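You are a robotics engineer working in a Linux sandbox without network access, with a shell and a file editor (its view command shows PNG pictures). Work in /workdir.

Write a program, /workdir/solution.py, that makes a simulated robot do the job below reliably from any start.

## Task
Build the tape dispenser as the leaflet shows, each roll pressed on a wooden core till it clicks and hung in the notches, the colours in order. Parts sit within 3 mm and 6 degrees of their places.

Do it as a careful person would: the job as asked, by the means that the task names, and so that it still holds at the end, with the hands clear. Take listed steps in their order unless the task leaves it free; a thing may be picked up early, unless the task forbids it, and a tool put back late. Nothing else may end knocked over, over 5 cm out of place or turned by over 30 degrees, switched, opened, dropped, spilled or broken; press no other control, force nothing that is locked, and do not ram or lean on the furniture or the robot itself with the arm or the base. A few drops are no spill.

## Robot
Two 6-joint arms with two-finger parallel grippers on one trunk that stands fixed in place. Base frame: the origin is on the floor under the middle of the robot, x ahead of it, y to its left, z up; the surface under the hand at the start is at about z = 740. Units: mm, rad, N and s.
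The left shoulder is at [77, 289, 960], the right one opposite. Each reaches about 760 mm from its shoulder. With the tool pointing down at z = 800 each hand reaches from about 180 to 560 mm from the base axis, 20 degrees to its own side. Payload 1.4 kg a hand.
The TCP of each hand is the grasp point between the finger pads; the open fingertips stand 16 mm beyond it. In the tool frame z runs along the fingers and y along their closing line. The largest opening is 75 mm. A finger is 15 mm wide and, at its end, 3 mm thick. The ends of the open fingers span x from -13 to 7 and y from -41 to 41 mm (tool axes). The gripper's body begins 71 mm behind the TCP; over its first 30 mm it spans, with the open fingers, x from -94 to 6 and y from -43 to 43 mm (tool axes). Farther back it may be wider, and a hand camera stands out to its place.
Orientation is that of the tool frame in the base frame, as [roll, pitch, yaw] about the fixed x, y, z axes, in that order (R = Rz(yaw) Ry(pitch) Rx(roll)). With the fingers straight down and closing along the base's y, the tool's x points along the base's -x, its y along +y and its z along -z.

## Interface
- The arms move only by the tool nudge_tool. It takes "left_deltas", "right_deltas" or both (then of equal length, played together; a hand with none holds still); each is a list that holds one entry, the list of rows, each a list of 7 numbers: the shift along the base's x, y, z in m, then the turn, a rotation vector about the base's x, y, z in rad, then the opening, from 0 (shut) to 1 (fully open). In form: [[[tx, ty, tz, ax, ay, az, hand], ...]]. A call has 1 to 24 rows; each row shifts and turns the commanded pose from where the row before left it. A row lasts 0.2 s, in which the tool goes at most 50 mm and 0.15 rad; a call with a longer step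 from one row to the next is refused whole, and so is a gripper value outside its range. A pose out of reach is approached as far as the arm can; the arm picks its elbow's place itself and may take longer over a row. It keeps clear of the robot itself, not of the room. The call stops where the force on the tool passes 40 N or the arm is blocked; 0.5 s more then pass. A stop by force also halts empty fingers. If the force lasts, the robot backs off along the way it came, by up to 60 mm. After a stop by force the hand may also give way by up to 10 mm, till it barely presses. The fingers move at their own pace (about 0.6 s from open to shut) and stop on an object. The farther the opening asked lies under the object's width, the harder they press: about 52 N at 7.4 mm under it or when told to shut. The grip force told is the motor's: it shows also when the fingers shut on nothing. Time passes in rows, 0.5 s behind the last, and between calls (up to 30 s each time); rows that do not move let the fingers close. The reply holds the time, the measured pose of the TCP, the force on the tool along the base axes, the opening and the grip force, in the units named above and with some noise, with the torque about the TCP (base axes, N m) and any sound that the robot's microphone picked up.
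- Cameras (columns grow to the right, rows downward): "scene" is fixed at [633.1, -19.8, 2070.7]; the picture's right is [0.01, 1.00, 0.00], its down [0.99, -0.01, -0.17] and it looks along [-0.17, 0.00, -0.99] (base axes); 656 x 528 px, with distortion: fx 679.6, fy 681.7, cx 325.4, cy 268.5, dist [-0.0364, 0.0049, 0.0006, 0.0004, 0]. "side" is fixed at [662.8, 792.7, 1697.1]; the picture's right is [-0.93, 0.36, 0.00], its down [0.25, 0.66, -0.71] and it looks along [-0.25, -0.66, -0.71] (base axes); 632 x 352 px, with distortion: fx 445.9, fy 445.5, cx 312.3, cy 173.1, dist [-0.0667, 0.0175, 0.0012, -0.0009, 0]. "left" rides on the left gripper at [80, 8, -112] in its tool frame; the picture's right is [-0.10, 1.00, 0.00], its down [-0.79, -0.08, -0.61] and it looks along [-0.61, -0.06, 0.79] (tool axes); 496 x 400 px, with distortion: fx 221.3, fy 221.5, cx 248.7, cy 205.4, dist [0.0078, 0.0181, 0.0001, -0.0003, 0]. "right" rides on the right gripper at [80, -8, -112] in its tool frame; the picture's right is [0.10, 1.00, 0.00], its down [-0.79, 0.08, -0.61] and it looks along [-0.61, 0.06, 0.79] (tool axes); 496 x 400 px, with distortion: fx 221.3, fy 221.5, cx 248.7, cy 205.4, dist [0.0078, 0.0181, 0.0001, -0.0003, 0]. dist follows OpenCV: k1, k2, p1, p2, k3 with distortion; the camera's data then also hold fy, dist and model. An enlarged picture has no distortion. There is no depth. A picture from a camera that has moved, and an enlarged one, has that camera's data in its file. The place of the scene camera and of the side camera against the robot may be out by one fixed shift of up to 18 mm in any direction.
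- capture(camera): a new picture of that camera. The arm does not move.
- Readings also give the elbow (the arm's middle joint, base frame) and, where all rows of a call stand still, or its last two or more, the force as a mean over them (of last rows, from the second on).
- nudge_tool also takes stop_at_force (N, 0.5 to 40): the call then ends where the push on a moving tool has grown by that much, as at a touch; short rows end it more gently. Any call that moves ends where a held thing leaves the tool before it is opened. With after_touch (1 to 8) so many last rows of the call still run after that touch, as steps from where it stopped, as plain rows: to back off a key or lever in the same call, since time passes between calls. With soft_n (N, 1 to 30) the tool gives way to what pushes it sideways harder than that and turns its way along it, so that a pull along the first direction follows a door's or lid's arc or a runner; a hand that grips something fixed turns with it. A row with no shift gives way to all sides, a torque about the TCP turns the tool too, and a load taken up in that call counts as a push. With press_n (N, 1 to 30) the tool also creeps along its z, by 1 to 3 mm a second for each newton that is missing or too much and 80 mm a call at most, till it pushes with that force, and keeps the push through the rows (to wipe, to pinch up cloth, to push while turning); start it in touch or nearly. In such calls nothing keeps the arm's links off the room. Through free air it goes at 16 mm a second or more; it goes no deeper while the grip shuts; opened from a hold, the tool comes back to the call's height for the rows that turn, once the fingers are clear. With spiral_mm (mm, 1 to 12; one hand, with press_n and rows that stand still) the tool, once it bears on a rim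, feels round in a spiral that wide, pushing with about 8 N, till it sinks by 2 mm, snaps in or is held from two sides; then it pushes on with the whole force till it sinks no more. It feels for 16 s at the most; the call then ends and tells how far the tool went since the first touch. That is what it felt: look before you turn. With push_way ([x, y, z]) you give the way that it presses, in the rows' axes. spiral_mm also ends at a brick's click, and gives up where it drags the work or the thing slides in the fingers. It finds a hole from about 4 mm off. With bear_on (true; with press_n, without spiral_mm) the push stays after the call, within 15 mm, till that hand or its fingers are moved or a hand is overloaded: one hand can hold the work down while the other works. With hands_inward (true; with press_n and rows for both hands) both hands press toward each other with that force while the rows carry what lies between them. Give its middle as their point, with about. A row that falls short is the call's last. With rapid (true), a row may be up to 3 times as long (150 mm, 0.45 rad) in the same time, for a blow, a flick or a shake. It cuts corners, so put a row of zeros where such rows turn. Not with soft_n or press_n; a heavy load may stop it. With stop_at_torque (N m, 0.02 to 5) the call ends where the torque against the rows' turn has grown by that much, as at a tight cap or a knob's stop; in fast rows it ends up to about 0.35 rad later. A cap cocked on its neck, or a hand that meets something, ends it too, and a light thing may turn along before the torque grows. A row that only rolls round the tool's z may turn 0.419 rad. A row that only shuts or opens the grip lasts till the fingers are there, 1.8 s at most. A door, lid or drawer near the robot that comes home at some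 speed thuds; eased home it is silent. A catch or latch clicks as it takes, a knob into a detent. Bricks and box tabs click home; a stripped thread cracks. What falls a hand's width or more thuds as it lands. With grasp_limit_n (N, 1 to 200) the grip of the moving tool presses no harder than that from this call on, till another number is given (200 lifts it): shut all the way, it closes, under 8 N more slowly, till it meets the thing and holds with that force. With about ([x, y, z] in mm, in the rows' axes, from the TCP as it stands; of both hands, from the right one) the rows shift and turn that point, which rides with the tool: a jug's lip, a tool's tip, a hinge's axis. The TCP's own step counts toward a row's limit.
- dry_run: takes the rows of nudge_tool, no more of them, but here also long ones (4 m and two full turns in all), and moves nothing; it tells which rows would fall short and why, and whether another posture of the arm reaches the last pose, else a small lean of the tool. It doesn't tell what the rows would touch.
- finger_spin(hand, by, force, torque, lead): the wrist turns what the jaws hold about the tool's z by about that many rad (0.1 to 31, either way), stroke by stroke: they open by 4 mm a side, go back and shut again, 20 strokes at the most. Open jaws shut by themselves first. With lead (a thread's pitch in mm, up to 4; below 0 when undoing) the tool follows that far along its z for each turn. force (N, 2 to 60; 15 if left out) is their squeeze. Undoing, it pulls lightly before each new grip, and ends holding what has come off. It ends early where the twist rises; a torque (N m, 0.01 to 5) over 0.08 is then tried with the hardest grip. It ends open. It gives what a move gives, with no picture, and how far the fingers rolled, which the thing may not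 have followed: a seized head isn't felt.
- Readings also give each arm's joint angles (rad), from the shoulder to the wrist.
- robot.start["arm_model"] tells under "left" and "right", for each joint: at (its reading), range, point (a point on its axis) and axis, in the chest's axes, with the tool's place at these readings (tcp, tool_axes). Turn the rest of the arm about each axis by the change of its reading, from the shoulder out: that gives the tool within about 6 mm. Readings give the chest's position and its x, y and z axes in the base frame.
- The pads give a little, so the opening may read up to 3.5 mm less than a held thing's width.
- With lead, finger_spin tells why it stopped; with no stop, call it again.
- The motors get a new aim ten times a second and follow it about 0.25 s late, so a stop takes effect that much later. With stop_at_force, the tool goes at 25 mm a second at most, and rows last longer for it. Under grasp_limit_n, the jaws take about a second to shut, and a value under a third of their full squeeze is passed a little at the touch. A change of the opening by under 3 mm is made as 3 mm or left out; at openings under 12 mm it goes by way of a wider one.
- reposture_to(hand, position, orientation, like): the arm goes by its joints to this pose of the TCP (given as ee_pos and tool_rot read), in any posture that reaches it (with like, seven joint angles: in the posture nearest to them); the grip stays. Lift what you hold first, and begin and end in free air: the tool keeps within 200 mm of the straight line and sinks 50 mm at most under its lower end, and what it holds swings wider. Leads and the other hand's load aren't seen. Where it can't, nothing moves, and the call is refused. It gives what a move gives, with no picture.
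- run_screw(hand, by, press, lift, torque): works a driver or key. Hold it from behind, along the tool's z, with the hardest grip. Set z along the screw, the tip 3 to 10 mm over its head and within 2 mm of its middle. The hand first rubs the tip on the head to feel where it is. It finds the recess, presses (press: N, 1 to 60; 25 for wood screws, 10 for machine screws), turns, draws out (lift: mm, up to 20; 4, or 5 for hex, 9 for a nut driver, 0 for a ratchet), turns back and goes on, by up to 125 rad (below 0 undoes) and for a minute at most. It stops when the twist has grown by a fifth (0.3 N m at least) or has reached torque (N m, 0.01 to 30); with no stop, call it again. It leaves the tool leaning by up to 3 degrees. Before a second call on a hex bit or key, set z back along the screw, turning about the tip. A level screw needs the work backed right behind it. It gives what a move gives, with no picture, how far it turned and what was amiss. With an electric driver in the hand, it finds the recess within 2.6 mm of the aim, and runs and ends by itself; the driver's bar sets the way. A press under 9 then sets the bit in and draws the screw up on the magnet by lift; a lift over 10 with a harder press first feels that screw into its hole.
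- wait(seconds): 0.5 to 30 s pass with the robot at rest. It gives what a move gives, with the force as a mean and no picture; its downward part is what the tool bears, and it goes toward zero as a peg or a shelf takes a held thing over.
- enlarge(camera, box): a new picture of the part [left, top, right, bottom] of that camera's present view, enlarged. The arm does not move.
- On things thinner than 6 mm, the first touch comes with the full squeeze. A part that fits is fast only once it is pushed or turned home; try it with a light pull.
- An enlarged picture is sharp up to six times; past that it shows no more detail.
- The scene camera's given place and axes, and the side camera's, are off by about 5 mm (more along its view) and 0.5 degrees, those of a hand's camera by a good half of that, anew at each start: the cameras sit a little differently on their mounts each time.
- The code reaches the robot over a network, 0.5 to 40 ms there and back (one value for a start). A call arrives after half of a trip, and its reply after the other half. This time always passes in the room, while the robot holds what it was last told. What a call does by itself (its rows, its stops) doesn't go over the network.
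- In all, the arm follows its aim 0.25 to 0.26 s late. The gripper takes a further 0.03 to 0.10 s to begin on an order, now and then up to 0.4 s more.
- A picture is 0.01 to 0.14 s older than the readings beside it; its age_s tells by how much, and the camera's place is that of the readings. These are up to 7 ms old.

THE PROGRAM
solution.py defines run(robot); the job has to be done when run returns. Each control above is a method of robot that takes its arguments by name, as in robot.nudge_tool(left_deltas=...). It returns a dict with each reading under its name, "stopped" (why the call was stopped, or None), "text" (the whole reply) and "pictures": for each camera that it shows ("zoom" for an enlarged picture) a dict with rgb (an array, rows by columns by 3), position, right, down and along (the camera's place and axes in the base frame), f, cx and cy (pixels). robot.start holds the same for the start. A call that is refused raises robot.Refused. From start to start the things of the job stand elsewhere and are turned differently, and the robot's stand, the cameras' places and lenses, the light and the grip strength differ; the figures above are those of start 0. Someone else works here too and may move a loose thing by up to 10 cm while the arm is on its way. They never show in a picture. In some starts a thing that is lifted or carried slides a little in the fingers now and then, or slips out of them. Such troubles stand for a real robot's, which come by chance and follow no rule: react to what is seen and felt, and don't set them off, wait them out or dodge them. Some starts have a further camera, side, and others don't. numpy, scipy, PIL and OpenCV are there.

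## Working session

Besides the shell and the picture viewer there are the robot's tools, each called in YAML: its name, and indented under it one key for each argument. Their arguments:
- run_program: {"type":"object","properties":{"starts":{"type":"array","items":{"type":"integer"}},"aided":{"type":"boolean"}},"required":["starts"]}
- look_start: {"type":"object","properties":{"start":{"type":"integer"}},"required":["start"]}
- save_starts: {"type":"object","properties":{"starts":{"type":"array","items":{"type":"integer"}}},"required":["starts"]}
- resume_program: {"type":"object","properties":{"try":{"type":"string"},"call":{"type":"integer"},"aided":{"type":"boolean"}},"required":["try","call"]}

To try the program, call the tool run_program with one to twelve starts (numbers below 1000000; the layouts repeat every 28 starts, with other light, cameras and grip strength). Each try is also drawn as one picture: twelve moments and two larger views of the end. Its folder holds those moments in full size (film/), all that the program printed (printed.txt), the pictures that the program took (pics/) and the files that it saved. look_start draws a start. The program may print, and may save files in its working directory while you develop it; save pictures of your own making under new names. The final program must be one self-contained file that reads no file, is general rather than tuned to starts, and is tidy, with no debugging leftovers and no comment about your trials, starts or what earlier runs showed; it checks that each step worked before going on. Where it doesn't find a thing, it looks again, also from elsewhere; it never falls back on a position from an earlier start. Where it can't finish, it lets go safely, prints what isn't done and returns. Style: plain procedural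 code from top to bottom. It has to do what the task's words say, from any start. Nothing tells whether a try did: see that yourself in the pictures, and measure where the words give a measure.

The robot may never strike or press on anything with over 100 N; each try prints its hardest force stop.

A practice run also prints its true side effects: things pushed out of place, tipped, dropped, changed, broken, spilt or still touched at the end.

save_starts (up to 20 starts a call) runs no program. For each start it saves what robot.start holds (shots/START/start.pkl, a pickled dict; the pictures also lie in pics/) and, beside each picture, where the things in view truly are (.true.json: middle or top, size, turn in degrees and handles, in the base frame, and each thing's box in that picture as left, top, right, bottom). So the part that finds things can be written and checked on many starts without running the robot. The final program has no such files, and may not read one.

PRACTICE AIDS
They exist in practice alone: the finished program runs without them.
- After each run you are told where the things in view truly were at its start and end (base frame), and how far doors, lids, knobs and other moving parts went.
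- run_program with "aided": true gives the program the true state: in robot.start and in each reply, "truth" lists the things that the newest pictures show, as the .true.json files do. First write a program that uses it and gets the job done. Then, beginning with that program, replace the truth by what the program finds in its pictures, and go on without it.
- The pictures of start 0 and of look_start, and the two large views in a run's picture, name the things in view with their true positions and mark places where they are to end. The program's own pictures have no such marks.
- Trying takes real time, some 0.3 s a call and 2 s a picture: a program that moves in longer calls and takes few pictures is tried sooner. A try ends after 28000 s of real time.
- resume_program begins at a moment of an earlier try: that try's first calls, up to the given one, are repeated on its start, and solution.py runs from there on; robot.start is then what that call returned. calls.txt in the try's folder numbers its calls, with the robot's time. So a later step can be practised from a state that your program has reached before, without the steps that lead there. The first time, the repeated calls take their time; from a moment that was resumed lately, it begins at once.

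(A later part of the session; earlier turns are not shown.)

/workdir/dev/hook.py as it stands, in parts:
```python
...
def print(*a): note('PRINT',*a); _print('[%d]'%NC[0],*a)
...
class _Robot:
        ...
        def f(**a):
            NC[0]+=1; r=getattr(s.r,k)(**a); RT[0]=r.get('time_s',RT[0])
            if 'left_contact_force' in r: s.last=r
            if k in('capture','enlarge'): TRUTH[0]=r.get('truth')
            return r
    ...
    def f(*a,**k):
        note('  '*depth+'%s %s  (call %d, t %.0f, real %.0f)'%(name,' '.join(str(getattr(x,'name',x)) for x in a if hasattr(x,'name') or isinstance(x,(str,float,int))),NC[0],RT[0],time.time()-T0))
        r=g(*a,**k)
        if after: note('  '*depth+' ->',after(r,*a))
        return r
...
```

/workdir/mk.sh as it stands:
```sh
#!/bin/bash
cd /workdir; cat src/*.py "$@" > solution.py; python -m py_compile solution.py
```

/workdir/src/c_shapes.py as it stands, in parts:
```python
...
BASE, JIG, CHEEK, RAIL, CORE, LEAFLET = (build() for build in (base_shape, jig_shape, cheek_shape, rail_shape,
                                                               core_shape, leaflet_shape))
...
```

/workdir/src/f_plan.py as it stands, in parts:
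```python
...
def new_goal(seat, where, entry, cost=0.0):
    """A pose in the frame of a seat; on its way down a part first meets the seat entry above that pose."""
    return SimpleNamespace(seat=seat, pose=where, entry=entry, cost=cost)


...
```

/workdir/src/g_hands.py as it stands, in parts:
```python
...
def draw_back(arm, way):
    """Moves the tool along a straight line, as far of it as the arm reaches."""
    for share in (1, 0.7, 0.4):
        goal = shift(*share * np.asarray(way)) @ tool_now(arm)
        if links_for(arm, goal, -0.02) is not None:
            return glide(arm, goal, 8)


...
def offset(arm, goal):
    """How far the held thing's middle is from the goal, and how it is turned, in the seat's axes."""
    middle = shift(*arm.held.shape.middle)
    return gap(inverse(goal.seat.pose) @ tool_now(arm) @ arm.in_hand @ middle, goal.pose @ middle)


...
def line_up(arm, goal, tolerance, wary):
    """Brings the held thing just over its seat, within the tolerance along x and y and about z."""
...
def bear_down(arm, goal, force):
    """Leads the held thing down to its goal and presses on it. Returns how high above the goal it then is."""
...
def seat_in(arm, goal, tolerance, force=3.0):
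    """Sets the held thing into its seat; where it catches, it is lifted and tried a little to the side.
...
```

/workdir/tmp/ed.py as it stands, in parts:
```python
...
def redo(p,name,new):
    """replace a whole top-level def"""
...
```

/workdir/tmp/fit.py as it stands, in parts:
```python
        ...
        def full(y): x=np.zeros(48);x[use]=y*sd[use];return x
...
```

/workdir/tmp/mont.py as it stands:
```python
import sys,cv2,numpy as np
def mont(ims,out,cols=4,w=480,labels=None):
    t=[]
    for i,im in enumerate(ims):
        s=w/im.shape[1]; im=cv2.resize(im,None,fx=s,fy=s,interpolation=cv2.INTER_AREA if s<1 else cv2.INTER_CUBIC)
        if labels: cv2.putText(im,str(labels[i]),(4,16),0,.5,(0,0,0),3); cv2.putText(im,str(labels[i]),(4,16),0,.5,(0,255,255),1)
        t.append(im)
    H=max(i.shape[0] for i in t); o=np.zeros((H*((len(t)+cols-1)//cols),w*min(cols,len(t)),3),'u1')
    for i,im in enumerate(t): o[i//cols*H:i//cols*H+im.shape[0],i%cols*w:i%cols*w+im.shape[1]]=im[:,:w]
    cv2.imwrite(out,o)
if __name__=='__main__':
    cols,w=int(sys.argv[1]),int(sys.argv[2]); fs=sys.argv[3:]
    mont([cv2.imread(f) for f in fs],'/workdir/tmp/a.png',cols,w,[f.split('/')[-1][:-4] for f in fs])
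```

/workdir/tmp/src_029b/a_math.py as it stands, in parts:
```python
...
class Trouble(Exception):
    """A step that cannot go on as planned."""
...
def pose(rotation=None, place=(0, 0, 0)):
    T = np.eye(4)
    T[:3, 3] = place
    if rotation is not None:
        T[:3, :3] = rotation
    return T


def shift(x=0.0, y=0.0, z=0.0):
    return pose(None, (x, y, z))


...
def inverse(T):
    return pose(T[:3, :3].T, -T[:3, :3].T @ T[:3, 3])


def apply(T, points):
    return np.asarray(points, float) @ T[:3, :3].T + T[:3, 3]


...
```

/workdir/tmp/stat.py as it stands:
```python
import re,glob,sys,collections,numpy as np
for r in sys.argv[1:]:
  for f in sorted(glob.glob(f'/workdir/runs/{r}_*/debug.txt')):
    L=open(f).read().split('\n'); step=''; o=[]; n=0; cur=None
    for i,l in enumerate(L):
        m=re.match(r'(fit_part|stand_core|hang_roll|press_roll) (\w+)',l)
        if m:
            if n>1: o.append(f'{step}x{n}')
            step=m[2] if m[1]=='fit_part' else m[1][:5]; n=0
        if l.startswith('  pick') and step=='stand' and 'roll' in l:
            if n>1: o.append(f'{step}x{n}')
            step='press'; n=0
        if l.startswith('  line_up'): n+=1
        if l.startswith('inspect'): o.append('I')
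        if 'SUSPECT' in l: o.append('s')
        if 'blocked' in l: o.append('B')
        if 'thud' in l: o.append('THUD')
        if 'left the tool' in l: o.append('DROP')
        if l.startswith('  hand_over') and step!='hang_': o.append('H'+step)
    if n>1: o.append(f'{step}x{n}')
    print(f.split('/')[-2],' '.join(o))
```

```bash
cd /workdir; grep -n "left the tool" runs/*/debug.txt | cut -c1-250; grep -n -B14 -A14 "left the tool" runs/029_start172/debug.txt | cut -c1-200; grep -n -i "left the tool" -r runs/029_start172/calls.txt runs/029_start172/printed.txt | cut -c1-300
```

```text
runs/029_start172/debug.txt:27:      send 67 r lag [  3 -28   2   6  -2   2] F [ 0 -1  0] w 0.0 stopped in row 9 (right hand): the held thing left the tool; the commanded pose is now the measured one
13-    sight 46 right n=1855 jump [-1.1 1.6 0.9 | 0.1 0.1 0.1] tcp [453.8 116.5 122.9] w 75.0
14-    sight 48 right n=1288 jump [-0.0 -0.4 -0.2 | -0.0 0.1 0.0] tcp [503.8  53.2 142.5] w 75.0
15-    sight 51 right n=1016 jump [2.5 -1.0 -1.8 | -0.2 -0.3 0.0] tcp [271.2 154.7 143.4] w 75.0
16-    sight 54 right n=973 jump [-0.5 -0.4 0.3 | -0.1 0.1 0.1] tcp [539.6 152.7 141.7] w 75.0
17-    sight 56 right n=976 jump [-0.0 0.2 0.1 | 0.0 0.0 -0.0] tcp [480.   20.5 130. ] w 75.0
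18-search   (call 56, t 151, real 226)
19-registered [0.49 0.49]
20- -> None
21-place_base   (call 56, t 151, real 554)
22-  pick right base  (call 56, t 151, real 629)
23-    sight 59 right n=2161 jump [-0.5 0.1 0.8 | 0.1 0.1 -0.1] tcp [328.4 130.1  78.7] w 54.0
24-      fit base 0.84/808 [0.0 0.0 -0.1 | -0.0 0.0 0.0] +- [0.1 0.1 0.1] ERR [-0.13 -0.14 -0.06] tilt 0/0.1
25-    sight 61 right n=1778 jump [1.0 0.0 -0.4 | -0.1 -0.2 0.0] tcp [332.  128.3  56.1] w 54.0
26-      fit base 0.80/758 [0.0 0.0 -0.0 | -0.0 0.0 -0.0] +- [0.1 0.1 0.1] ERR [-0.11 -0.17 -0.09] tilt 0/0.1
27:      send 67 r lag [  3 -28   2   6  -2   2] F [ 0 -1  0] w 0.0 stopped in row 9 (right hand): the held thing left the tool; the commanded pose is now the measured one
28-      glide 50 q3 1.00 miss [-0.1 0.1 -5.8 | -0.1 -0.5 0.1]
29-    sight 68 right n=2014 jump [-0.7 -0.4 0.5 | 0.0 0.1 0.0] tcp [327.8 128.8  70.6] w 0.0
30-PRINT mishap: the base is not in the right hand
31-search   (call 76, t 208, real 658)
32-place_base   (call 76, t 208, real 661)
33-  pick right base  (call 76, t 208, real 683)
34-    sight 80 right n=2060 jump [-0.7 -2.5 0.5 | -0.1 0.1 0.3] tcp [329.6 126.8  76.4] w 53.8
35-      fit base 0.85/800 [-0.0 0.1 -0.0 | -0.0 0.0 -0.0] +- [0.1 0.1 0.1] ERR [-0.21  0.19 -0.05] tilt 0/0.1
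36-    sight 82 right n=1758 jump [0.8 1.3 -0.4 | 0.0 -0.1 -0.2] tcp [331.6 129.5  56.7] w 53.8
37-      fit base 0.81/753 [0.1 -0.0 -0.0 | -0.0 0.0 0.0] +- [0.1 0.1 0.1] ERR [-0.19  0.11 -0.08] tilt 0/0.1
38-      glide 50 q3 1.04 miss [2.3 -0.3 -12.8 | -0.2 -0.7 0.1]
39-    sight 88 right n=1660 jump [-0.4 0.6 0.2 | 0.1 0.1 -0.0] tcp [332.3 128.1  63.9] w 46.3
40-      fit base 0.78/695 [-0.6 0.0 0.4 | 0.1 -0.3 -0.1] +- [0.1 0.1 0.2] ERR [-0.21  0.24  0.57] tilt 1/0.3
41-      fit base 0.78/695 [-0.6 0.0 0.4 | 0.1 -0.3 -0.1] +- [0.1 0.1 0.2] ERR [-0.23  0.24  0.59] tilt 1/0.3
```

```bash
cd /workdir; cat src/a_math.py | sed -n 1,151p
```

```text
"""Builds the tape dispenser of the leaflet with two soft arms.

All places are kept in the frame of the grid on the cutting mat (x along the bench, y away from the robot, z up,
mm), which every camera can see. The arms are calibrated against that grid, and each grasp and each fit is
steered by pictures from the hand's own camera.
"""
import itertools
from types import SimpleNamespace

import cv2
import numpy as np
from scipy.ndimage import gaussian_filter1d, maximum_filter1d
from scipy.spatial import ConvexHull
from scipy.spatial.transform import Rotation

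job = SimpleNamespace(things=[], searches=0)


class Trouble(Exception):
    """A step that cannot go on as planned."""


# ---------------------------------------------------------------- poses

def turn(vector):
    return cv2.Rodrigues(np.asarray(vector, float))[0]


def rx(angle):
    return turn([angle, 0, 0])


def ry(angle):
    return turn([0, angle, 0])


def rz(angle):
    return turn([0, 0, angle])


def pose(rotation=None, place=(0, 0, 0)):
    T = np.eye(4)
    T[:3, 3] = place
    if rotation is not None:
        T[:3, :3] = rotation
    return T


def shift(x=0.0, y=0.0, z=0.0):
    return pose(None, (x, y, z))


def flat(x, y, yaw=0.0, z=0.0):
    return pose(rz(yaw), (x, y, z))


def yaw_of(T):
    return np.arctan2(T[1, 0], T[0, 0])


def inverse(T):
    return pose(T[:3, :3].T, -T[:3, :3].T @ T[:3, 3])


def apply(T, points):
    return np.asarray(points, float) @ T[:3, :3].T + T[:3, 3]


def twist(T, x):
    """T shifted by x[:3] and turned about its own origin by x[3:], both in the outer axes."""
    return pose(turn(x[3:]) @ T[:3, :3], T[:3, 3] + x[:3])


def gap(T, origin):
    """The twist that leads from origin to T."""
    return np.r_[T[:3, 3] - origin[:3, 3], Rotation.from_matrix(T[:3, :3] @ origin[:3, :3].T).as_rotvec()]


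def lever(offset):
    """What a small twist at one point comes to at a point that far from it."""
    J = np.eye(6)
    J[:3, 3:] = np.cross(np.eye(3), offset).T
    return J


def between(first, last, step, step_angle=0.1):
    """Poses along the straight way from first (left out) to last."""
    x = gap(last, first)
    count = int(max(np.linalg.norm(x[:3]) / step, np.linalg.norm(x[3:]) / step_angle)) + 1
    return [twist(first, x * k / count) for k in range(1, count + 1)]


def pointing(yaw, tilt=0.0):
    """Tool axes with the fingers down, then leant forward by tilt; the camera is on the side away from yaw."""
    return rz(yaw) @ ry(-tilt) @ np.diag([-1.0, 1.0, -1.0])


# ---------------------------------------------------------------- kinematics

JOINT_LOW = np.array([-2.58, -1.53, 0.04, -1.535, 0.04, -2.059])
JOINT_HIGH = np.array([3.01, 2.05, 3.05, 1.535, 3.10, 2.059])
UPPER_ARM, FOREARM, FOREARM_BEND = 264.0, np.hypot(60.0, 245.0), np.arctan2(60.0, 245.0)
STRAIGHT = FOREARM_BEND + 0.12


def chain(side, q):
    """The tool's pose in the base frame, with a point on each joint's axis and these axes."""
    R0 = rz(-side * q[0])
    R1, R2, R3 = (R0 @ ry(angle) for angle in np.cumsum(q[1:4]))
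    R4 = R3 @ rx(-side * q[4])
    R5 = R4 @ ry(q[5])
    points = np.cumsum([(60, 300 * side, 960), 20 * R0[:, 0], UPPER_ARM * R1[:, 2], R2 @ (-60, 0, 245),
                        74 * R3[:, 2], (0, 0, 0)], axis=0)
    axes = np.array([(0, 0, -side), R0[:, 1], R0[:, 1], R0[:, 1], -side * R3[:, 0], R4[:, 1]])
    return pose(R5 @ rx(side * np.pi / 2), points[5] + R5 @ (44, -166.3 * side, 0)), points, axes


def jacobian(points, axes, at):
    return np.vstack([np.cross(axes, at - points).T, axes.T])


def joints_for(side, T):
    """The joint angles for a tool pose in the base frame, or None where the arm is too short."""
    wrist = T[:3, 3] - T[:3, :3] @ (44, 0, 166.3) - (60, 300 * side, 960)
    azimuth = np.arctan2(wrist[1], wrist[0])
    R = rz(-azimuth) @ T[:3, :3]
    swing, pitch = np.arccos(np.clip(-side * R[1, 2], -1, 1)), np.arctan2(R[0, 2], R[2, 2]) % (2 * np.pi)
    out, up = np.hypot(wrist[0], wrist[1]) - 20 - 74 * np.sin(pitch), wrist[2] - 74 * np.cos(pitch)
    cosine = (out ** 2 + up ** 2 - UPPER_ARM ** 2 - FOREARM ** 2) / (2 * UPPER_ARM * FOREARM)
    if abs(cosine) > 1:
        return None
    bend = np.arccos(cosine)
    shoulder = np.arctan2(out, up) - np.arctan2(FOREARM * np.sin(bend), UPPER_ARM + FOREARM * cosine)
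    elbow = bend + FOREARM_BEND
    roll = (ry(pitch) @ rx(-side * swing)).T @ R @ rx(-side * np.pi / 2)
    return np.array([-side * azimuth, shoulder, elbow, pitch - shoulder - elbow, swing,
                     np.arctan2(roll[0, 2], roll[0, 0])])


def gravity_load(side, q):
    """The torque of the arm's own weight on each joint, N m."""
    tool, points, axes = chain(side, q)
    masses = ((1, 1.47, points[1:3].mean(0)), (2, 0.98, points[2:4].mean(0)), (3, 0.8, points[4]),
              (5, 0.7, apply(tool, (-44, 0, -110))))
    load = np.zeros(6)
    for last, mass, centre in masses:
        moment = (centre - points[:last + 1]) * mass * 9.81e-3
        load[:last + 1] += axes[:last + 1, 1] * moment[:, 0] - axes[:last + 1, 0] * moment[:, 1]
    return load
```

```bash
cd /workdir; cat > tmp/ins2.py <<'EOF'
exec(open('/workdir/tmp/lib.py').read())
import re
rows=[]
for run in sys.argv[1:]:
  for d in sorted(glob.glob(f'/workdir/runs/{run}_start*')):
    s=int(d.split('start')[1]); L=pickle.load(open(d+'/log.pkl','rb')); S={e['pic'].n:e for e in L if e['kind']=='sight'}
    T=open(d+'/debug.txt').read().split('\n'); step=''; first=True; stage=None
    for i,l in enumerate(T):
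        if re.match(r'(fit_part|stand_core|hang_roll|press_roll|put_down|set_down)',l): step=l
        if l.startswith('  pick') and 'cheek' in l: stage=0
        if l.startswith('  line_up') and stage is not None: stage=10
        if l.startswith('  bear_down') or l.startswith('inspect'): stage=None
        m=re.match(r'    sight (\d+) (\w+) n=(\d+)',l)
        if m and stage is not None and step.startswith('fit_part cheek'):
            e=S[int(m[1])]; I=inverse(e['bench']); tr=e['truth']['things'] if isinstance(e['truth'],dict) else e['truth']
            if not e['fits']: continue
            tool=e['fits'][-1]['camera']@inverse(e['eye']); tilt=np.degrees(np.arccos(-tool[2,2]))
            fc=[f for f in e['fits'] if f['name']=='cheek']; fb=[f for f in e['fits'] if f['name']=='base']
            C=fc[0]['pose']; mid=apply(C,CHEEK.middle); ax=C[:3,:3]*np.sign(C[:3,1]@tool[:3,2])
            tcs=[q for q in tr if 'cheek' in q['name']]
            if not tcs: continue
            tc=min([apply(I,q['centre']) for q in tcs],key=lambda q:np.linalg.norm(q-mid))+(0,0,.5)
            ef=(mid-tc)@ax; eh=(apply(fc[0]['first'],CHEEK.middle)-tc)@ax
            tb=[q for q in tr if 'base' in q['name']]
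            eb=(apply(fb[-1]['pose'],BASE.middle)-apply(I,tb[0]['centre']))@ax if fb and tb else np.full(3,np.nan)
            if np.abs(ef).max()<8: rows.append((min(stage,13),tilt,int(m[3]),ef[1],ef[2],eh[1],eh[2],eb[1]))
            stage+=1
R=np.array(rows)
for lo,hi in((0,25),(25,42),(42,52),(52,70)):
    print('tilt',lo,hi)
    for st in np.unique(R[:,0]):
        m=(R[:,1]>=lo)&(R[:,1]<hi)&(R[:,0]==st)
        if m.sum()>2: print('  stage %2d n %2d grid %4d'%(st,m.sum(),np.median(R[m,2])),'fit y z, prior y z, base y',np.nanmean(R[m,3:],0),'sd',np.nanstd(R[m,3:],0))
EOF
python tmp/ins2.py 029 030 2>/dev/null
```

```text
tilt 0 25
  stage  0 n 18 grid  848 fit y z, prior y z, base y [-0.36 -0.01 -0.15 -0.     nan] sd [0.12 0.   0.09 0.    nan]
  stage  1 n 18 grid  758 fit y z, prior y z, base y [-0.39 -0.01 -0.36 -0.01   nan] sd [0.13 0.01 0.12 0.01  nan]
  stage  2 n 18 grid  604 fit y z, prior y z, base y [ 0.02 -0.94 -0.71 -1.04   nan] sd [0.27 0.36 0.54 0.77  nan]
  stage 10 n 18 grid  841 fit y z, prior y z, base y [ 0.18 -1.02 -0.05 -0.76  0.06] sd [0.32 0.47 0.39 0.45 0.3 ]
  stage 11 n 17 grid  829 fit y z, prior y z, base y [ 0.2  -1.41 -0.04 -0.94  0.14] sd [0.4  0.68 0.32 0.46 0.32]
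  stage 12 n 17 grid  801 fit y z, prior y z, base y [ 0.19 -1.69 -0.08 -0.95  0.17] sd [0.58 0.69 0.35 0.29 0.31]
  stage 13 n 11 grid  905 fit y z, prior y z, base y [ 0.09 -1.21  0.18 -0.96  0.24] sd [0.34 0.51 0.35 0.4  0.34]
tilt 25 42
  stage  0 n 46 grid  364 fit y z, prior y z, base y [-0.28 -0.01 -0.08 -0.     nan] sd [0.25 0.01 0.25 0.    nan]
  stage  1 n 46 grid  434 fit y z, prior y z, base y [-0.35 -0.02 -0.28 -0.01   nan] sd [0.28 0.02 0.25 0.01  nan]
  stage  2 n 46 grid  261 fit y z, prior y z, base y [ 0.02 -0.72 -0.42 -1.01   nan] sd [0.51 0.42 0.63 0.71  nan]
  stage 10 n 46 grid  474 fit y z, prior y z, base y [ 0.07 -0.83 -0.05 -0.69  0.18] sd [0.59 0.41 0.57 0.41 0.31]
  stage 11 n 46 grid  542 fit y z, prior y z, base y [ 0.07 -0.83 -0.05 -0.65  0.29] sd [0.57 0.39 0.61 0.38 0.32]
  stage 12 n 46 grid  590 fit y z, prior y z, base y [-0.02 -0.83 -0.09 -0.57  0.33] sd [0.66 0.49 0.59 0.5  0.34]
  stage 13 n 34 grid  636 fit y z, prior y z, base y [-0.02 -0.94 -0.07 -0.58  0.31] sd [0.83 0.66 0.6  0.47 0.32]
tilt 42 52
  stage  0 n 35 grid  207 fit y z, prior y z, base y [-0.13 -0.03  0.02 -0.     nan] sd [0.4  0.16 0.41 0.01  nan]
  stage  1 n 33 grid  242 fit y z, prior y z, base y [-0.26 -0.01 -0.15 -0.     nan] sd [0.38 0.06 0.38 0.02  nan]
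  stage  2 n 33 grid  160 fit y z, prior y z, base y [-0.58 -0.42 -0.56 -0.65   nan] sd [0.75 0.49 0.6  0.7   nan]
  stage 10 n 33 grid  239 fit y z, prior y z, base y [-0.68 -0.35 -0.59 -0.31  0.29] sd [0.97 0.53 0.75 0.45 0.31]
  stage 11 n 33 grid  284 fit y z, prior y z, base y [-0.57 -0.45 -0.52 -0.39  0.44] sd [0.92 0.46 0.68 0.4  0.28]
  stage 12 n 33 grid  345 fit y z, prior y z, base y [-0.66 -0.53 -0.5  -0.53  0.46] sd [0.83 0.48 0.81 0.45 0.27]
  stage 13 n 16 grid  388 fit y z, prior y z, base y [-1.03 -0.45 -0.87 -0.26  0.53] sd [0.99 0.42 0.77 0.43 0.32]
tilt 52 70
  stage  0 n 20 grid  220 fit y z, prior y z, base y [-0.31 -0.02 -0.09 -0.     nan] sd [0.43 0.04 0.5  0.01  nan]
  stage  1 n 19 grid  297 fit y z, prior y z, base y [-0.47 -0.07 -0.33 -0.02   nan] sd [0.46 0.05 0.44 0.04  nan]
  stage  2 n 19 grid  152 fit y z, prior y z, base y [-0.5  -0.4  -0.38 -0.61   nan] sd [0.69 0.37 0.72 0.97  nan]
  stage 10 n 19 grid  229 fit y z, prior y z, base y [-1.17 -0.03 -1.1  -0.03  0.2 ] sd [0.7  0.37 0.59 0.36 0.28]
  stage 11 n 19 grid  272 fit y z, prior y z, base y [-1.08 -0.14 -1.06 -0.1   0.55] sd [0.62 0.39 0.59 0.38 0.29]
  stage 12 n 19 grid  379 fit y z, prior y z, base y [-1.23 -0.25 -1.17 -0.2   0.66] sd [0.51 0.3  0.53 0.27 0.33]
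  stage 13 n 17 grid  354 fit y z, prior y z, base y [-1.22 -0.31 -1.19 -0.27  0.78] sd [0.53 0.42 0.51 0.39 0.3 ]
```

```bash
cd /workdir; cat tmp/ed.py; cat > /tmp/e1.py <<'EOF'
exec(open('/workdir/tmp/ed.py').read())
redo('g_hands.py','seat_in','''def seat_in(arm, goal, tolerance, force=3.0):
    """Sets the held thing into its seat; where it catches, it is drawn back, then lifted and tried a little to the side.

    It aims short: an arm that bears on an edge slips outward, and a hand that leans far over judges its load too near.
    """
    short = (apply(inverse(goal.seat.pose), arm.shoulder[:3, 3]) - goal.pose[:3, 3])[:2]
    short *= (0.5, 0.8) / np.linalg.norm(short)
    lean, home = (goal.pose @ inverse(arm.in_hand))[:2, 2], np.clip(goal.entry / 3, 2, 5)
    aim = (short - 4 * lean * np.linalg.norm(lean) ** 3) * (force > 0)
    for attempt, aside in enumerate(((0, 0), (0, 0), (0, -1.4), (1.2, 0), (-1.2, 0), (0, 1.4), (0, -2.8))):
        trial = new_goal(goal.seat, shift(*(aim + aside)) @ goal.pose, goal.entry)
        line_up(arm, trial, tolerance, attempt % 3 == 1)
        height = offset(arm, goal)[2]
        if height < goal.entry + 9:
            height = bear_down(arm, trial, force)
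            if height > min(home, 3):
                trial.pose = shift(*(1.5 * short * (force > 0))) @ trial.pose
                height = bear_down(arm, trial, max(force, 2))
            if height < home:
                return
        draw_back(arm, (0, 0, max(goal.entry + 15 - height, 10)))
        if height > goal.entry + 9 and attempt:
            break
    raise Trouble(f'the {arm.held.name} does not go into the {goal.seat.name}')
''')
EOF
python /tmp/e1.py; ./mk.sh dev/hook.py
```

```text
def edit(p,*pairs):
    p=p if '/' in p else 'src/'+p
    s=open('/workdir/'+p).read()
    for a,b in pairs:
        assert s.count(a)==1,(p,a,s.count(a))
        s=s.replace(a,b)
    open('/workdir/'+p,'w').write(s)
def redo(p,name,new):
    """replace a whole top-level def"""
    import re
    p=p if '/' in p else 'src/'+p
    s=open('/workdir/'+p).read()
    m=re.search(r'^def %s\(.*?(?=^\S|\Z)'%name,s,re.S|re.M); assert m,name
    s=s[:m.start()]+(new.strip('\n')+'\n\n\n' if new.strip() else '')+s[m.end():]
    open('/workdir/'+p,'w').write(s)
```

run_program:
  starts: [225,227,230,231,249,250,253,255]
  aided: true

```text
start 225: the program ran to its end; ended at 935 s after 549 calls; force stops 0; side effects: none; picture: runs/031_start225/film.png
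truly, at the start (base frame, mm): dispenser base middle [491.0, -152.0, 748.0], turned -135.0 degrees; notched cheek middle [694.0, 37.0, 772.0], turned -135.0 degrees; notched cheek middle [669.0, 11.0, 772.0], turned -135.0 degrees; notched cheek middle [643.0, -14.0, 772.0], turned -135.0 degrees; notched cheek middle [618.0, -40.0, 772.0], turned -135.0 degrees; notched cheek middle [593.0, -65.0, 772.0], turned -135.0 degrees; combed rail middle [555.0, 53.0, 757.0], turned -135.0 degrees; wooden core middle [459.0, -419.0, 754.0], turned 142.0 degrees; wooden core middle [370.0, -339.0, 761.0], turned -135.0 degrees; wooden core middle [394.0, -121.0, 754.0], turned -136.0 degrees; wooden core middle [319.0, -288.0, 761.0], turned -135.0 degrees; red tape roll middle [322.0, -445.0, 747.0], turned -75.0 degrees; yellow tape roll middle [335.0, -82.0, 747.0], turned 62.0 degrees; green tape roll middle [255.0, -364.0, 747.0], turned -109.0 degrees; blue tape roll middle [431.0, -18.0, 747.0], turned -145.0 degrees; pink paper block middle [232.0, -475.0, 755.0], turned -136.0 degrees
truly, at the end (base frame, mm): dispenser base middle [491.0, -152.0, 748.0], turned -136.0 degrees; notched cheek middle [532.0, -111.0, 774.0], turned -136.0 degrees; notched cheek middle [511.0, -131.0, 774.0], turned -136.0 degrees; notched cheek middle [491.0, -152.0, 774.0], turned -136.0 degrees; notched cheek middle [470.0, -172.0, 775.0], turned -135.0 degrees; notched cheek middle [449.0, -192.0, 774.0], turned -136.0 degrees; combed rail middle [468.0, -128.0, 786.0], turned -136.0 degrees; wooden core middle [467.0, -190.0, 786.0], turned -48.0 degrees; wooden core middle [509.0, -151.0, 786.0], turned 134.0 degrees; wooden core middle [489.0, -170.0, 786.0], turned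 133.0 degrees; wooden core middle [530.0, -129.0, 786.0], turned 134.0 degrees; red tape roll middle [530.0, -129.0, 786.0], turned 134.0 degrees; yellow tape roll middle [509.0, -151.0, 786.0], turned -46.0 degrees; green tape roll middle [489.0, -170.0, 786.0], turned 134.0 degrees; blue tape roll middle [467.0, -190.0, 786.0], turned -48.0 degrees; pink paper block middle [232.0, -475.0, 755.0], turned -136.0 degrees
[169] mishap: the fingers do not get round the cheek
[192] mishap: the fingers do not get round the cheek
[549] the dispenser is built

start 227: the program ran to its end; ended at 1063 s after 599 calls; force stops 0; side effects: none; picture: runs/031_start227/film.png
truly, at the start (base frame, mm): dispenser base middle [497.0, -149.0, 748.0], turned -138.0 degrees; notched cheek middle [694.0, 37.0, 772.0], turned -135.0 degrees; notched cheek middle [669.0, 12.0, 772.0], turned -135.0 degrees; notched cheek middle [643.0, -14.0, 772.0], turned -135.0 degrees; notched cheek middle [618.0, -39.0, 772.0], turned -135.0 degrees; notched cheek middle [593.0, -65.0, 772.0], turned -135.0 degrees; combed rail middle [555.0, 53.0, 757.0], turned -135.0 degrees; wooden core middle [430.0, -453.0, 754.0], turned 8.0 degrees; wooden core middle [278.0, -150.0, 754.0], turned -42.0 degrees; wooden core middle [358.0, -129.0, 754.0], turned -78.0 degrees; wooden core middle [298.0, -82.0, 754.0], turned 162.0 degrees; red tape roll middle [302.0, -416.0, 747.0], turned 3.0 degrees; yellow tape roll middle [423.0, -20.0, 747.0], turned -98.0 degrees; green tape roll middle [262.0, -330.0, 747.0], turned -160.0 degrees; blue tape roll middle [221.0, -208.0, 747.0], turned -115.0 degrees; leaflet middle [623.0, -283.0, 873.0], turned -135.0 degrees
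truly, at the end (base frame, mm): dispenser base middle [476.0, -141.0, 748.0], turned -135.0 degrees; notched cheek middle [517.0, -100.0, 774.0], turned -135.0 degrees; notched cheek middle [496.0, -121.0, 774.0], turned -135.0 degrees; notched cheek middle [476.0, -141.0, 774.0], turned -135.0 degrees; notched cheek middle [455.0, -161.0, 774.0], turned -135.0 degrees; notched cheek middle [435.0, -182.0, 774.0], turned -135.0 degrees; combed rail middle [452.0, -118.0, 786.0], turned -135.0 degrees; wooden core middle [453.0, -180.0, 786.0], turned -45.0 degrees; wooden core middle [494.0, -140.0, 786.0], turned 135.0 degrees; wooden core middle [474.0, -160.0, 786.0], turned 133.0 degrees; wooden core middle [515.0, -120.0, 786.0], turned -43.0 degrees; red tape roll middle [515.0, -120.0, 786.0], turned -43.0 degrees; yellow tape roll middle [494.0, -140.0, 786.0], turned 135.0 degrees; green tape roll middle [474.0, -160.0, 786.0], turned 133.0 degrees; blue tape roll middle [453.0, -180.0, 786.0], turned 135.0 degrees; orange paper block middle [0.0, -474.0, 755.0], turned -136.0 degrees
[599] the dispenser is built

start 230: the program ran to its end; ended at 951 s after 562 calls; force stops 0; side effects: none; picture: runs/031_start230/film.png
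truly, at the start (base frame, mm): dispenser base middle [505.0, -60.0, 748.0], turned -90.0 degrees; notched cheek middle [515.0, 217.0, 772.0], turned -90.0 degrees; notched cheek middle [515.0, 181.0, 772.0], turned -90.0 degrees; notched cheek middle [515.0, 145.0, 772.0], turned -90.0 degrees; notched cheek middle [515.0, 109.0, 772.0], turned -90.0 degrees; notched cheek middle [515.0, 73.0, 772.0], turned -90.0 degrees; combed rail middle [405.0, 130.0, 757.0], turned -90.0 degrees; wooden core middle [462.0, -167.0, 756.0], turned -24.0 degrees; wooden core middle [356.0, -1.0, 754.0], turned -81.0 degrees; wooden core middle [331.0, 91.0, 754.0], turned -62.0 degrees; wooden core middle [518.0, -371.0, 754.0], turned 131.0 degrees; red tape roll middle [408.0, -83.0, 747.0], turned 84.0 degrees; yellow tape roll middle [373.0, -194.0, 747.0], turned -19.0 degrees; green tape roll middle [676.0, -376.0, 747.0], turned -156.0 degrees; blue tape roll middle [358.0, -273.0, 747.0], turned -125.0 degrees; leaflet middle [690.0, -63.0, 873.0], turned -89.0 degrees
truly, at the end (base frame, mm): dispenser base middle [504.0, -59.0, 748.0], turned -90.0 degrees; notched cheek middle [504.0, -1.0, 774.0], turned -90.0 degrees; notched cheek middle [504.0, -30.0, 774.0], turned -90.0 degrees; notched cheek middle [504.0, -59.0, 774.0], turned -90.0 degrees; notched cheek middle [504.0, -88.0, 775.0], turned -90.0 degrees; notched cheek middle [504.0, -117.0, 774.0], turned -90.0 degrees; combed rail middle [471.0, -59.0, 786.0], turned -90.0 degrees; wooden core middle [516.0, -103.0, 786.0], turned -1.0 degrees; wooden core middle [516.0, -16.0, 786.0], turned 0.0 degrees; wooden core middle [516.0, -73.0, 786.0], turned -180.0 degrees; wooden core middle [516.0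, -44.0, 786.0], turned 180.0 degrees; red tape roll middle [516.0, -16.0, 786.0], turned 180.0 degrees; yellow tape roll middle [516.0, -44.0, 786.0], turned 0.0 degrees; green tape roll middle [516.0, -73.0, 786.0], turned -180.0 degrees; blue tape roll middle [516.0, -103.0, 786.0], turned -1.0 degrees; front cover middle [397.0, -554.0, 755.0], turned -89.0 degrees
[562] the dispenser is built

start 231: the program ran to its end; ended at 1048 s after 602 calls; force stops 0; side effects: none; picture: runs/031_start231/film.png
truly, at the start (base frame, mm): dispenser base middle [436.0, 92.0, 748.0], turned -36.0 degrees; notched cheek middle [694.0, 178.0, 772.0], turned -135.0 degrees; notched cheek middle [669.0, 153.0, 772.0], turned -135.0 degrees; notched cheek middle [643.0, 128.0, 772.0], turned -135.0 degrees; notched cheek middle [618.0, 102.0, 772.0], turned -135.0 degrees; notched cheek middle [593.0, 77.0, 772.0], turned -135.0 degrees; combed rail middle [555.0, 195.0, 757.0], turned -135.0 degrees; wooden core middle [549.0, -5.0, 754.0], turned -32.0 degrees; wooden core middle [414.0, -322.0, 754.0], turned -95.0 degrees; wooden core middle [402.0, -61.0, 754.0], turned -8.0 degrees; wooden core middle [329.0, 51.0, 754.0], turned -102.0 degrees; red tape roll middle [302.0, -235.0, 747.0], turned -119.0 degrees; yellow tape roll middle [287.0, -16.0, 747.0], turned -125.0 degrees; green tape roll middle [374.0, -394.0, 747.0], turned 148.0 degrees; blue tape roll middle [234.0, -84.0, 747.0], turned -121.0 degrees; pink paper block middle [232.0, -333.0, 755.0], turned -136.0 degrees
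truly, at the end (base frame, mm): dispenser base middle [436.0, 92.0, 748.0], turned -36.0 degrees; notched cheek middle [389.0, 126.0, 775.0], turned -36.0 degrees; notched cheek middle [412.0, 109.0, 774.0], turned -36.0 degrees; notched cheek middle [436.0, 92.0, 774.0], turned -36.0 degrees; notched cheek middle [459.0, 75.0, 774.0], turned -36.0 degrees; notched cheek middle [482.0, 58.0, 775.0], turned -36.0 degrees; combed rail middle [416.0, 65.0, 786.0], turned -36.0 degrees; wooden core middle [455.0, 93.0, 786.0], turned 54.0 degrees; wooden core middle [477.0, 76.0, 786.0], turned -126.0 degrees; wooden core middle [408.0, 127.0, 786.0], turned -126.0 degrees; wooden core middle [431.0, 110.0, 786.0], turned -125.0 degrees; red tape roll middle [408.0, 127.0, 786.0], turned -126.0 degrees; yellow tape roll middle [431.0, 110.0, 786.0], turned 55.0 degrees; green tape roll middle [455.0, 93.0, 786.0], turned 54.0 degrees; blue tape roll middle [477.0, 76.0, 786.0], turned 69.0 degrees; green paper block middle [163.0, -380.0, 755.0], turned -136.0 degrees
[602] the dispenser is built

start 249: the program ran to its end; ended at 1060 s after 635 calls; force stops 0; side effects: none; picture: runs/031_start249/film.png
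truly, at the start (base frame, mm): dispenser base middle [511.0, -83.0, 748.0], turned -138.0 degrees; notched cheek middle [694.0, 108.0, 772.0], turned -135.0 degrees; notched cheek middle [669.0, 82.0, 772.0], turned -135.0 degrees; notched cheek middle [643.0, 57.0, 772.0], turned -135.0 degrees; notched cheek middle [618.0, 31.0, 772.0], turned -135.0 degrees; notched cheek middle [593.0, 6.0, 772.0], turned -135.0 degrees; combed rail middle [555.0, 124.0, 757.0], turned -135.0 degrees; wooden core middle [347.0, 19.0, 754.0], turned -179.0 degrees; wooden core middle [327.0, -88.0, 754.0], turned -92.0 degrees; wooden core middle [426.0, -393.0, 754.0], turned 117.0 degrees; wooden core middle [353.0, -433.0, 754.0], turned -93.0 degrees; red tape roll middle [347.0, -332.0, 747.0], turned -55.0 degrees; yellow tape roll middle [437.0, 69.0, 747.0], turned 76.0 degrees; green tape roll middle [234.0, -268.0, 747.0], turned -40.0 degrees; blue tape roll middle [262.0, -160.0, 747.0], turned -128.0 degrees; pink paper block middle [232.0, -404.0, 755.0], turned -136.0 degrees
truly, at the end (base frame, mm): dispenser base middle [510.0, -81.0, 748.0], turned -139.0 degrees; notched cheek middle [552.0, -43.0, 774.0], turned -139.0 degrees; notched cheek middle [531.0, -62.0, 774.0], turned -139.0 degrees; notched cheek middle [509.0, -81.0, 774.0], turned -139.0 degrees; notched cheek middle [488.0, -100.0, 774.0], turned -138.0 degrees; notched cheek middle [466.0, -120.0, 775.0], turned -139.0 degrees; combed rail middle [487.0, -57.0, 786.0], turned -138.0 degrees; wooden core middle [528.0, -81.0, 786.0], turned -48.0 degrees; wooden core middle [549.0, -61.0, 786.0], turned 131.0 degrees; wooden core middle [485.0, -119.0, 786.0], turned 134.0 degrees; wooden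 core middle [506.0, -101.0, 786.0], turned 133.0 degrees; red tape roll middle [549.0, -61.0, 786.0], turned 131.0 degrees; yellow tape roll middle [528.0, -81.0, 786.0], turned -49.0 degrees; green tape roll middle [506.0, -101.0, 786.0], turned 133.0 degrees; blue tape roll middle [485.0, -119.0, 786.0], turned 133.0 degrees; green paper block middle [163.0, -451.0, 755.0], turned -136.0 degrees
[635] the dispenser is built

start 250: the program ran to its end; ended at 1123 s after 625 calls; force stops 0; side effects: none; picture: runs/031_start250/film.png
truly, at the start (base frame, mm): dispenser base middle [448.0, -19.0, 748.0], turned -40.0 degrees; notched cheek middle [659.0, 143.0, 772.0], turned -135.0 degrees; notched cheek middle [634.0, 117.0, 772.0], turned -135.0 degrees; notched cheek middle [608.0, 92.0, 772.0], turned -135.0 degrees; notched cheek middle [583.0, 66.0, 772.0], turned -135.0 degrees; notched cheek middle [557.0, 41.0, 772.0], turned -135.0 degrees; combed rail middle [520.0, 159.0, 757.0], turned -135.0 degrees; wooden core middle [404.0, 133.0, 754.0], turned -130.0 degrees; wooden core middle [244.0, -218.0, 754.0], turned 104.0 degrees; wooden core middle [425.0, -129.0, 754.0], turned -148.0 degrees; wooden core middle [275.0, -127.0, 754.0], turned 158.0 degrees; red tape roll middle [285.0, -284.0, 747.0], turned -122.0 degrees; yellow tape roll middle [306.0, -60.0, 747.0], turned -132.0 degrees; green tape roll middle [331.0, -357.0, 747.0], turned -167.0 degrees; blue tape roll middle [269.0, 2.0, 747.0], turned -123.0 degrees; pink paper block middle [197.0, -369.0, 755.0], turned -136.0 degrees
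truly, at the end (base frame, mm): dispenser base middle [425.0, -3.0, 748.0], turned -135.0 degrees; notched cheek middle [465.0, 39.0, 774.0], turned -135.0 degrees; notched cheek middle [445.0, 18.0, 774.0], turned -135.0 degrees; notched cheek middle [424.0, -2.0, 774.0], turned -135.0 degrees; notched cheek middle [404.0, -23.0, 774.0], turned -135.0 degrees; notched cheek middle [384.0, -43.0, 775.0], turned -135.0 degrees; combed rail middle [401.0, 21.0, 786.0], turned -135.0 degrees; wooden core middle [422.0, -21.0, 786.0], turned -45.0 degrees; wooden core middle [443.0, -1.0, 786.0], turned -45.0 degrees; wooden core middle [463.0, 20.0, 786.0], turned 136.0 degrees; wooden core middle [401.0, -42.0, 786.0], turned 135.0 degrees; red tape roll middle [463.0, 20.0, 786.0], turned 136.0 degrees; yellow tape roll middle [443.0, -1.0, 786.0], turned 135.0 degrees; green tape roll middle [422.0, -21.0, 786.0], turned 135.0 degrees; blue tape roll middle [401.0, -42.0, 786.0], turned 135.0 degrees; leaflet middle [107.0, -658.0, 873.0], turned -135.0 degrees
[66] mishap: the base is not in the right hand
[625] the dispenser is built

start 253: the program ran to its end; ended at 940 s after 550 calls; force stops 0; side effects: none; picture: runs/031_start253/film.png
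truly, at the start (base frame, mm): dispenser base middle [491.0, -152.0, 748.0], turned -135.0 degrees; notched cheek middle [694.0, 37.0, 772.0], turned -135.0 degrees; notched cheek middle [669.0, 11.0, 772.0], turned -135.0 degrees; notched cheek middle [643.0, -14.0, 772.0], turned -135.0 degrees; notched cheek middle [618.0, -40.0, 772.0], turned -135.0 degrees; notched cheek middle [593.0, -65.0, 772.0], turned -135.0 degrees; combed rail middle [555.0, 53.0, 757.0], turned -135.0 degrees; wooden core middle [459.0, -419.0, 754.0], turned 142.0 degrees; wooden core middle [370.0, -339.0, 761.0], turned -135.0 degrees; wooden core middle [394.0, -121.0, 754.0], turned -136.0 degrees; wooden core middle [319.0, -288.0, 761.0], turned -135.0 degrees; red tape roll middle [322.0, -445.0, 747.0], turned -75.0 degrees; yellow tape roll middle [335.0, -82.0, 747.0], turned 62.0 degrees; green tape roll middle [255.0, -364.0, 747.0], turned -109.0 degrees; blue tape roll middle [431.0, -18.0, 747.0], turned -145.0 degrees; leaflet middle [665.0, -227.0, 873.0], turned -133.0 degrees
truly, at the end (base frame, mm): dispenser base middle [491.0, -152.0, 748.0], turned -135.0 degrees; notched cheek middle [532.0, -111.0, 774.0], turned -135.0 degrees; notched cheek middle [512.0, -131.0, 774.0], turned -135.0 degrees; notched cheek middle [491.0, -152.0, 774.0], turned -135.0 degrees; notched cheek middle [471.0, -172.0, 774.0], turned -135.0 degrees; notched cheek middle [450.0, -193.0, 774.0], turned -135.0 degrees; combed rail middle [468.0, -128.0, 786.0], turned -135.0 degrees; wooden core middle [469.0, -190.0, 786.0], turned 135.0 degrees; wooden core middle [510.0, -150.0, 786.0], turned 136.0 degrees; wooden core middle [489.0, -170.0, 786.0], turned 135.0 degrees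; wooden core middle [530.0, -129.0, 786.0], turned 135.0 degrees; red tape roll middle [530.0, -129.0, 786.0], turned 135.0 degrees; yellow tape roll middle [510.0, -150.0, 786.0], turned -44.0 degrees; green tape roll middle [489.0, -170.0, 786.0], turned 135.0 degrees; blue tape roll middle [469.0, -190.0, 786.0], turned 135.0 degrees; pink paper block middle [232.0, -475.0, 755.0], turned -136.0 degrees
[372] mishap: the core is not where it was
[550] the dispenser is built

start 255: the program ran to its end; ended at 1062 s after 620 calls; force stops 0; side effects: none; picture: runs/031_start255/film.png
truly, at the start (base frame, mm): dispenser base middle [497.0, -149.0, 748.0], turned -138.0 degrees; notched cheek middle [694.0, 37.0, 772.0], turned -135.0 degrees; notched cheek middle [669.0, 11.0, 772.0], turned -135.0 degrees; notched cheek middle [643.0, -14.0, 772.0], turned -135.0 degrees; notched cheek middle [618.0, -40.0, 772.0], turned -135.0 degrees; notched cheek middle [593.0, -65.0, 772.0], turned -135.0 degrees; combed rail middle [555.0, 53.0, 757.0], turned -135.0 degrees; wooden core middle [430.0, -453.0, 754.0], turned 8.0 degrees; wooden core middle [278.0, -150.0, 754.0], turned -42.0 degrees; wooden core middle [358.0, -129.0, 754.0], turned -78.0 degrees; wooden core middle [298.0, -82.0, 754.0], turned 162.0 degrees; red tape roll middle [301.0, -416.0, 747.0], turned 3.0 degrees; yellow tape roll middle [423.0, -20.0, 747.0], turned -98.0 degrees; green tape roll middle [261.0, -330.0, 747.0], turned -160.0 degrees; blue tape roll middle [221.0, -208.0, 747.0], turned -115.0 degrees; leaflet middle [623.0, -283.0, 873.0], turned -135.0 degrees
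truly, at the end (base frame, mm): dispenser base middle [475.0, -144.0, 748.0], turned -136.0 degrees; notched cheek middle [516.0, -104.0, 774.0], turned -135.0 degrees; notched cheek middle [495.0, -124.0, 774.0], turned -136.0 degrees; notched cheek middle [475.0, -144.0, 774.0], turned -135.0 degrees; notched cheek middle [454.0, -164.0, 774.0], turned -136.0 degrees; notched cheek middle [433.0, -184.0, 774.0], turned -136.0 degrees; combed rail middle [452.0, -121.0, 786.0], turned -136.0 degrees; wooden core middle [452.0, -183.0, 786.0], turned 134.0 degrees; wooden core middle [493.0, -142.0, 786.0], turned -45.0 degrees; wooden core middle [473.0, -163.0, 786.0], turned 135.0 degrees; wooden core middle [514.0, -123.0, 786.0], turned 133.0 degrees; red tape roll middle [514.0, -123.0, 786.0], turned -47.0 degrees; yellow tape roll middle [493.0, -142.0, 786.0], turned -45.0 degrees; green tape roll middle [473.0, -163.0, 786.0], turned 135.0 degrees; blue tape roll middle [452.0, -183.0, 786.0], turned -46.0 degrees; green paper block middle [163.0, -522.0, 755.0], turned -136.0 degrees
[620] the dispenser is built
```

```bash
cd /workdir; python tmp/stat.py 031; python tmp/ins.py 031 | tail -22; grep -n -B7 -A9 "left the tool" runs/031_start250/debug.txt | cut -c1-200; grep -n -B14 -A3 "get round" runs/031_start225/debug.txt | cut -c1-200;  grep -n -B8 -A12 "not where" runs/031_start253/debug.txt | cut -c1-200
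```

```text
031_start225 
031_start227 s
031_start230 s I
031_start231 
031_start249 s s s s I cheekx2
031_start250 I cheekx2
031_start253 
031_start255 I cheekx2 s I
40 0.9
tilt az dist | est xyz | true xyz | dx dy zend rx
031 225 78 l  44   7 627 | -0.3 -2.3  9.6 | -0.7 -3.6 11.0 |  0.8  1.3  4.6  0.4  (-0.3 -0.0)
031 249 74 l  39  -2 586 | -0.3 -1.3 10.9 | -0.6 -0.6  6.9 |  0.4  1.2  8.0  0.6  (-0.2 -0.1)
031 250 170 l  29  -5 476 |  0.4 -1.8 10.6 |  0.0 -1.4  7.0 |  0.2 -0.2  3.9 -0.1  (-0.2 -0.2)
031 255 134 l  55   5 604 |  0.1 -3.0  9.9 | -0.0 -2.1 10.0 |  1.1  3.6  6.1  1.1  (0.1 -0.2)
0 25 0 ok nan mean [nan nan nan nan nan nan nan nan nan] sd [nan nan nan nan nan nan nan nan nan]
25 42 13 ok 0.85 mean [-0.09 -0.92 10.86  0.02 -1.09 11.35 -0.    0.08 -0.43] sd [0.39 0.51 0.75 0.48 0.74 0.88 0.45 0.43 0.35]
42 52 14 ok 0.93 mean [ 0.03 -1.92 10.59  0.15 -1.1  10.69  0.01  0.27 -0.42] sd [0.33 0.33 0.7  0.55 0.82 0.61 0.34 0.57 0.48]
52 70 13 ok 0.92 mean [ 0.32 -2.56  9.96  0.3  -0.99  9.83 -0.12  0.58  0.02] sd [0.23 0.47 0.81 0.36 0.74 0.8  0.38 0.82 0.82]
172-    sight 157 left n=89 jump [-0.2 0.1 -0.0 | 0.1 -0.0 -0.0] tcp [284.9 168.5  98.5] w 20.2
173-      fit base 0.85/252 [-0.4 -0.5 -0.0 | 0.0 0.0 0.2] +- [0.1 0.2 0.1] ERR [-0.46 -0.62 -0.26] tilt 0/0.0
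174-      fit cheek 0.76/279 [-0.7 -0.3 -0.0 | 0.0 0.9 -0.2] +- [0.2 0.6 0.2] ERR [-0.69  0.02 -0.28] tilt 0/0.9
175-fit_part cheek  (call 157, t 294, real 443)
176-  pick cheek left  (call 157, t 294, real 443)
177-    sight 160 left n=234 jump [0.5 -0.4 -0.9 | -0.1 -0.1 -0.0] tcp [ 38.2 181.4  91.3] w 24.2
178-      fit cheek 0.76/237 [-0.0 -0.5 -0.1 | 0.0 -0.3 -0.1] +- [0.3 0.6 0.2] ERR [-0.15  0.28 -0.08] tilt 0/0.3
179-      glide 13 q3 0.75 miss [-0.8 2.1 5.9 | 0.3 0.4 0.2]
180-    sight 162 left n=280 jump [-0.4 0.2 0.9 | 0.1 0.1 0.0] tcp [ 36.2 182.1  84.7] w 24.2
181-      fit cheek 0.74/232 [-0.1 -0.3 -0.1 | -0.0 0.0 0.1] +- [0.3 0.7 0.2] ERR [-0.19 -0.02 -0.16] tilt 0/0.3
182-      glide 3 q3 0.80 miss [0.7 -1.2 -4.0 | -0.2 -0.1 -0.1]
183-      glide 4 q3 0.77 miss [-0.7 1.4 5.7 | 0.2 0.1 -0.0]
184-      glide 6 q3 0.80 miss [0.7 -1.7 -4.9 | -0.3 -0.1 -0.0]
185-      glide 50 q3 0.76 miss [0.2 -0.2 -5.2 | -0.3 -0.2 0.0]
186:PRINT mishap: the fingers do not get round the cheek
187-look_again   (call 169, t 311, real 456)
188-search   (call 177, t 318, real 466)
189-fit_part cheek  (call 177, t 318, real 466)
190-  pick cheek left  (call 177, t 318, real 466)
191-    sight 181 left n=211 jump [0.3 0.0 -0.1 | -0.0 -0.0 -0.0] tcp [ 37.1 181.1 102.4] w 24.2
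192-      fit cheek 0.74/228 [0.1 0.2 0.0 | -0.0 -0.1 -0.1] +- [0.3 0.6 0.2] ERR [-0.16  0.22 -0.15] tilt 0/0.3
193-      glide 25 q3 0.77 miss [1.0 -2.8 -5.2 | -0.9 -0.4 0.1]
194-    sight 183 left n=330 jump [0.6 0.1 0.3 | 0.0 -0.0 -0.1] tcp [ 39.  177.1  73. ] w 24.2
195-      fit cheek 0.81/227 [0.2 -0.2 -0.0 | -0.0 -0.0 -0.0] +- [0.3 0.8 0.2] ERR [ 0.02  0.05 -0.19] tilt 0/0.3
196-      glide 3 q3 0.77 miss [0.9 -1.8 -3.6 | -0.7 -0.3 -0.0]
197-      glide 3 q3 0.80 miss [1.3 -2.1 -6.1 | -0.5 -0.2 -0.0]
198-      glide 7 q3 0.78 miss [-1.6 1.0 4.1 | 0.2 0.1 0.1]
199-      glide 4 q3 0.80 miss [0.6 -1.2 -5.7 | -0.1 -0.0 -0.0]
200-      glide 50 q3 0.77 miss [-0.0 -0.8 -4.4 | -0.3 -0.1 0.1]
201:PRINT mishap: the fingers do not get round the cheek
202-look_again   (call 192, t 343, real 483)
203-search   (call 200, t 350, real 494)
204-fit_part cheek  (call 200, t 350, real 494)
452-      fit base 0.72/124 [0.1 -0.5 -0.0 | -0.0 -0.0 0.1] +- [0.2 0.4 0.1] ERR [-0.3   0.18 -0.26] tilt 0/0.0
453-      fit yellow roll 0.73/84 [-0.2 0.1 0.0 | -0.0 0.0 0.0] +- [0.4 0.5 0.1] ERR [ 0.13  0.11 -0.64] tilt 90/90.0
454-press_roll green roll green  (call 366, t 623, real 724)
455-stand_core green roll  (call 366, t 623, real 724)
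456-  pick core right  (call 366, t 623, real 727)
457-    sight 372 right n=1886 jump [-0.4 0.2 0.0 | 0.1 0.1 0.1] tcp [359.6  80.1  76.4] w 50.6
458-      fit core 0.25/128 [-1.7 -4.5 -0.0 | 0.0 -0.0 0.0] +- [0.6 0.4 0.1] ERR [55.11 37.97 -0.27] tilt 20/0.0
459-      fit core 0.27/127 [-12.9 -5.2 -0.0 | 0.0 0.0 0.0] +- [0.5 0.4 0.1] ERR [66.37 38.67 -0.27] tilt 20/0.0
460:PRINT mishap: the core is not where it was
461-look_again   (call 372, t 643, real 741)
462-search   (call 380, t 651, real 752)
463-press_roll green roll green  (call 380, t 651, real 755)
464-stand_core green roll  (call 380, t 651, real 755)
465-  pick core right  (call 380, t 651, real 759)
466-    sight 384 right n=1536 jump [-0.0 0.3 0.2 | 0.0 0.1 -0.0] tcp [304.2  33.8  80.9] w 50.6
467-      fit core 0.80/125 [-2.3 -0.5 -0.3 | 0.6 -4.9 0.0] +- [0.5 0.3 0.8] ERR [ 0.54 -0.47  2.42] tilt 20/18.5
468-      glide 21 q3 1.18 miss [3.3 -0.5 -2.7 | -0.0 -0.8 0.1]
469-    sight 386 right n=1385 jump [0.4 -0.4 -0.3 | -0.1 -0.1 -0.0] tcp [312.2  37.   57.4] w 50.6
470-      fit core 0.78/125 [0.3 -0.3 -0.1 | 0.1 -2.2 0.0] +- [0.5 0.3 0.7] ERR [ 0.76 -0.09  2.35] tilt 20/16.6
471-    sight 392 right n=1359 jump [-0.3 -0.2 -0.1 | 0.0 0.1 0.0] tcp [310.4  43.8  76.9] w 29.6
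472-      fit core 0.79/103 [-0.5 -0.0 0.8 | 0.0 -0.1 0.0] +- [0.7 0.1 1. ] ERR [ 0.81  0.33 -0.55] tilt 21/16.7/workdir/tmp/ins.py:29: RuntimeWarning: Mean of empty slice.
  m=(R[:,0]>=lo)&(R[:,0]<hi); print(lo,hi,m.sum(),'ok %.2f'%ok[m].mean(),'mean',R[m&ok].mean(0)[3:12],'sd',R[m&ok].std(0)[3:12])
numpy/_core/_methods.py:144: RuntimeWarning: invalid value encountered in scalar divide
  ret = ret.dtype.type(ret / rcount)
numpy/_core/_methods.py:136: RuntimeWarning: invalid value encountered in divide
  ret = um.true_divide(
numpy/_core/_methods.py:222: RuntimeWarning: Degrees of freedom <= 0 for slice
  ret = _var(a, axis=axis, dtype=dtype, out=out, ddof=ddof,
numpy/_core/_methods.py:180: RuntimeWarning: invalid value encountered in divide
  arrmean = um.true_divide(arrmean, div, out=arrmean,
numpy/_core/_methods.py:211: RuntimeWarning: invalid value encountered in divide
  ret = um.true_divide(
```

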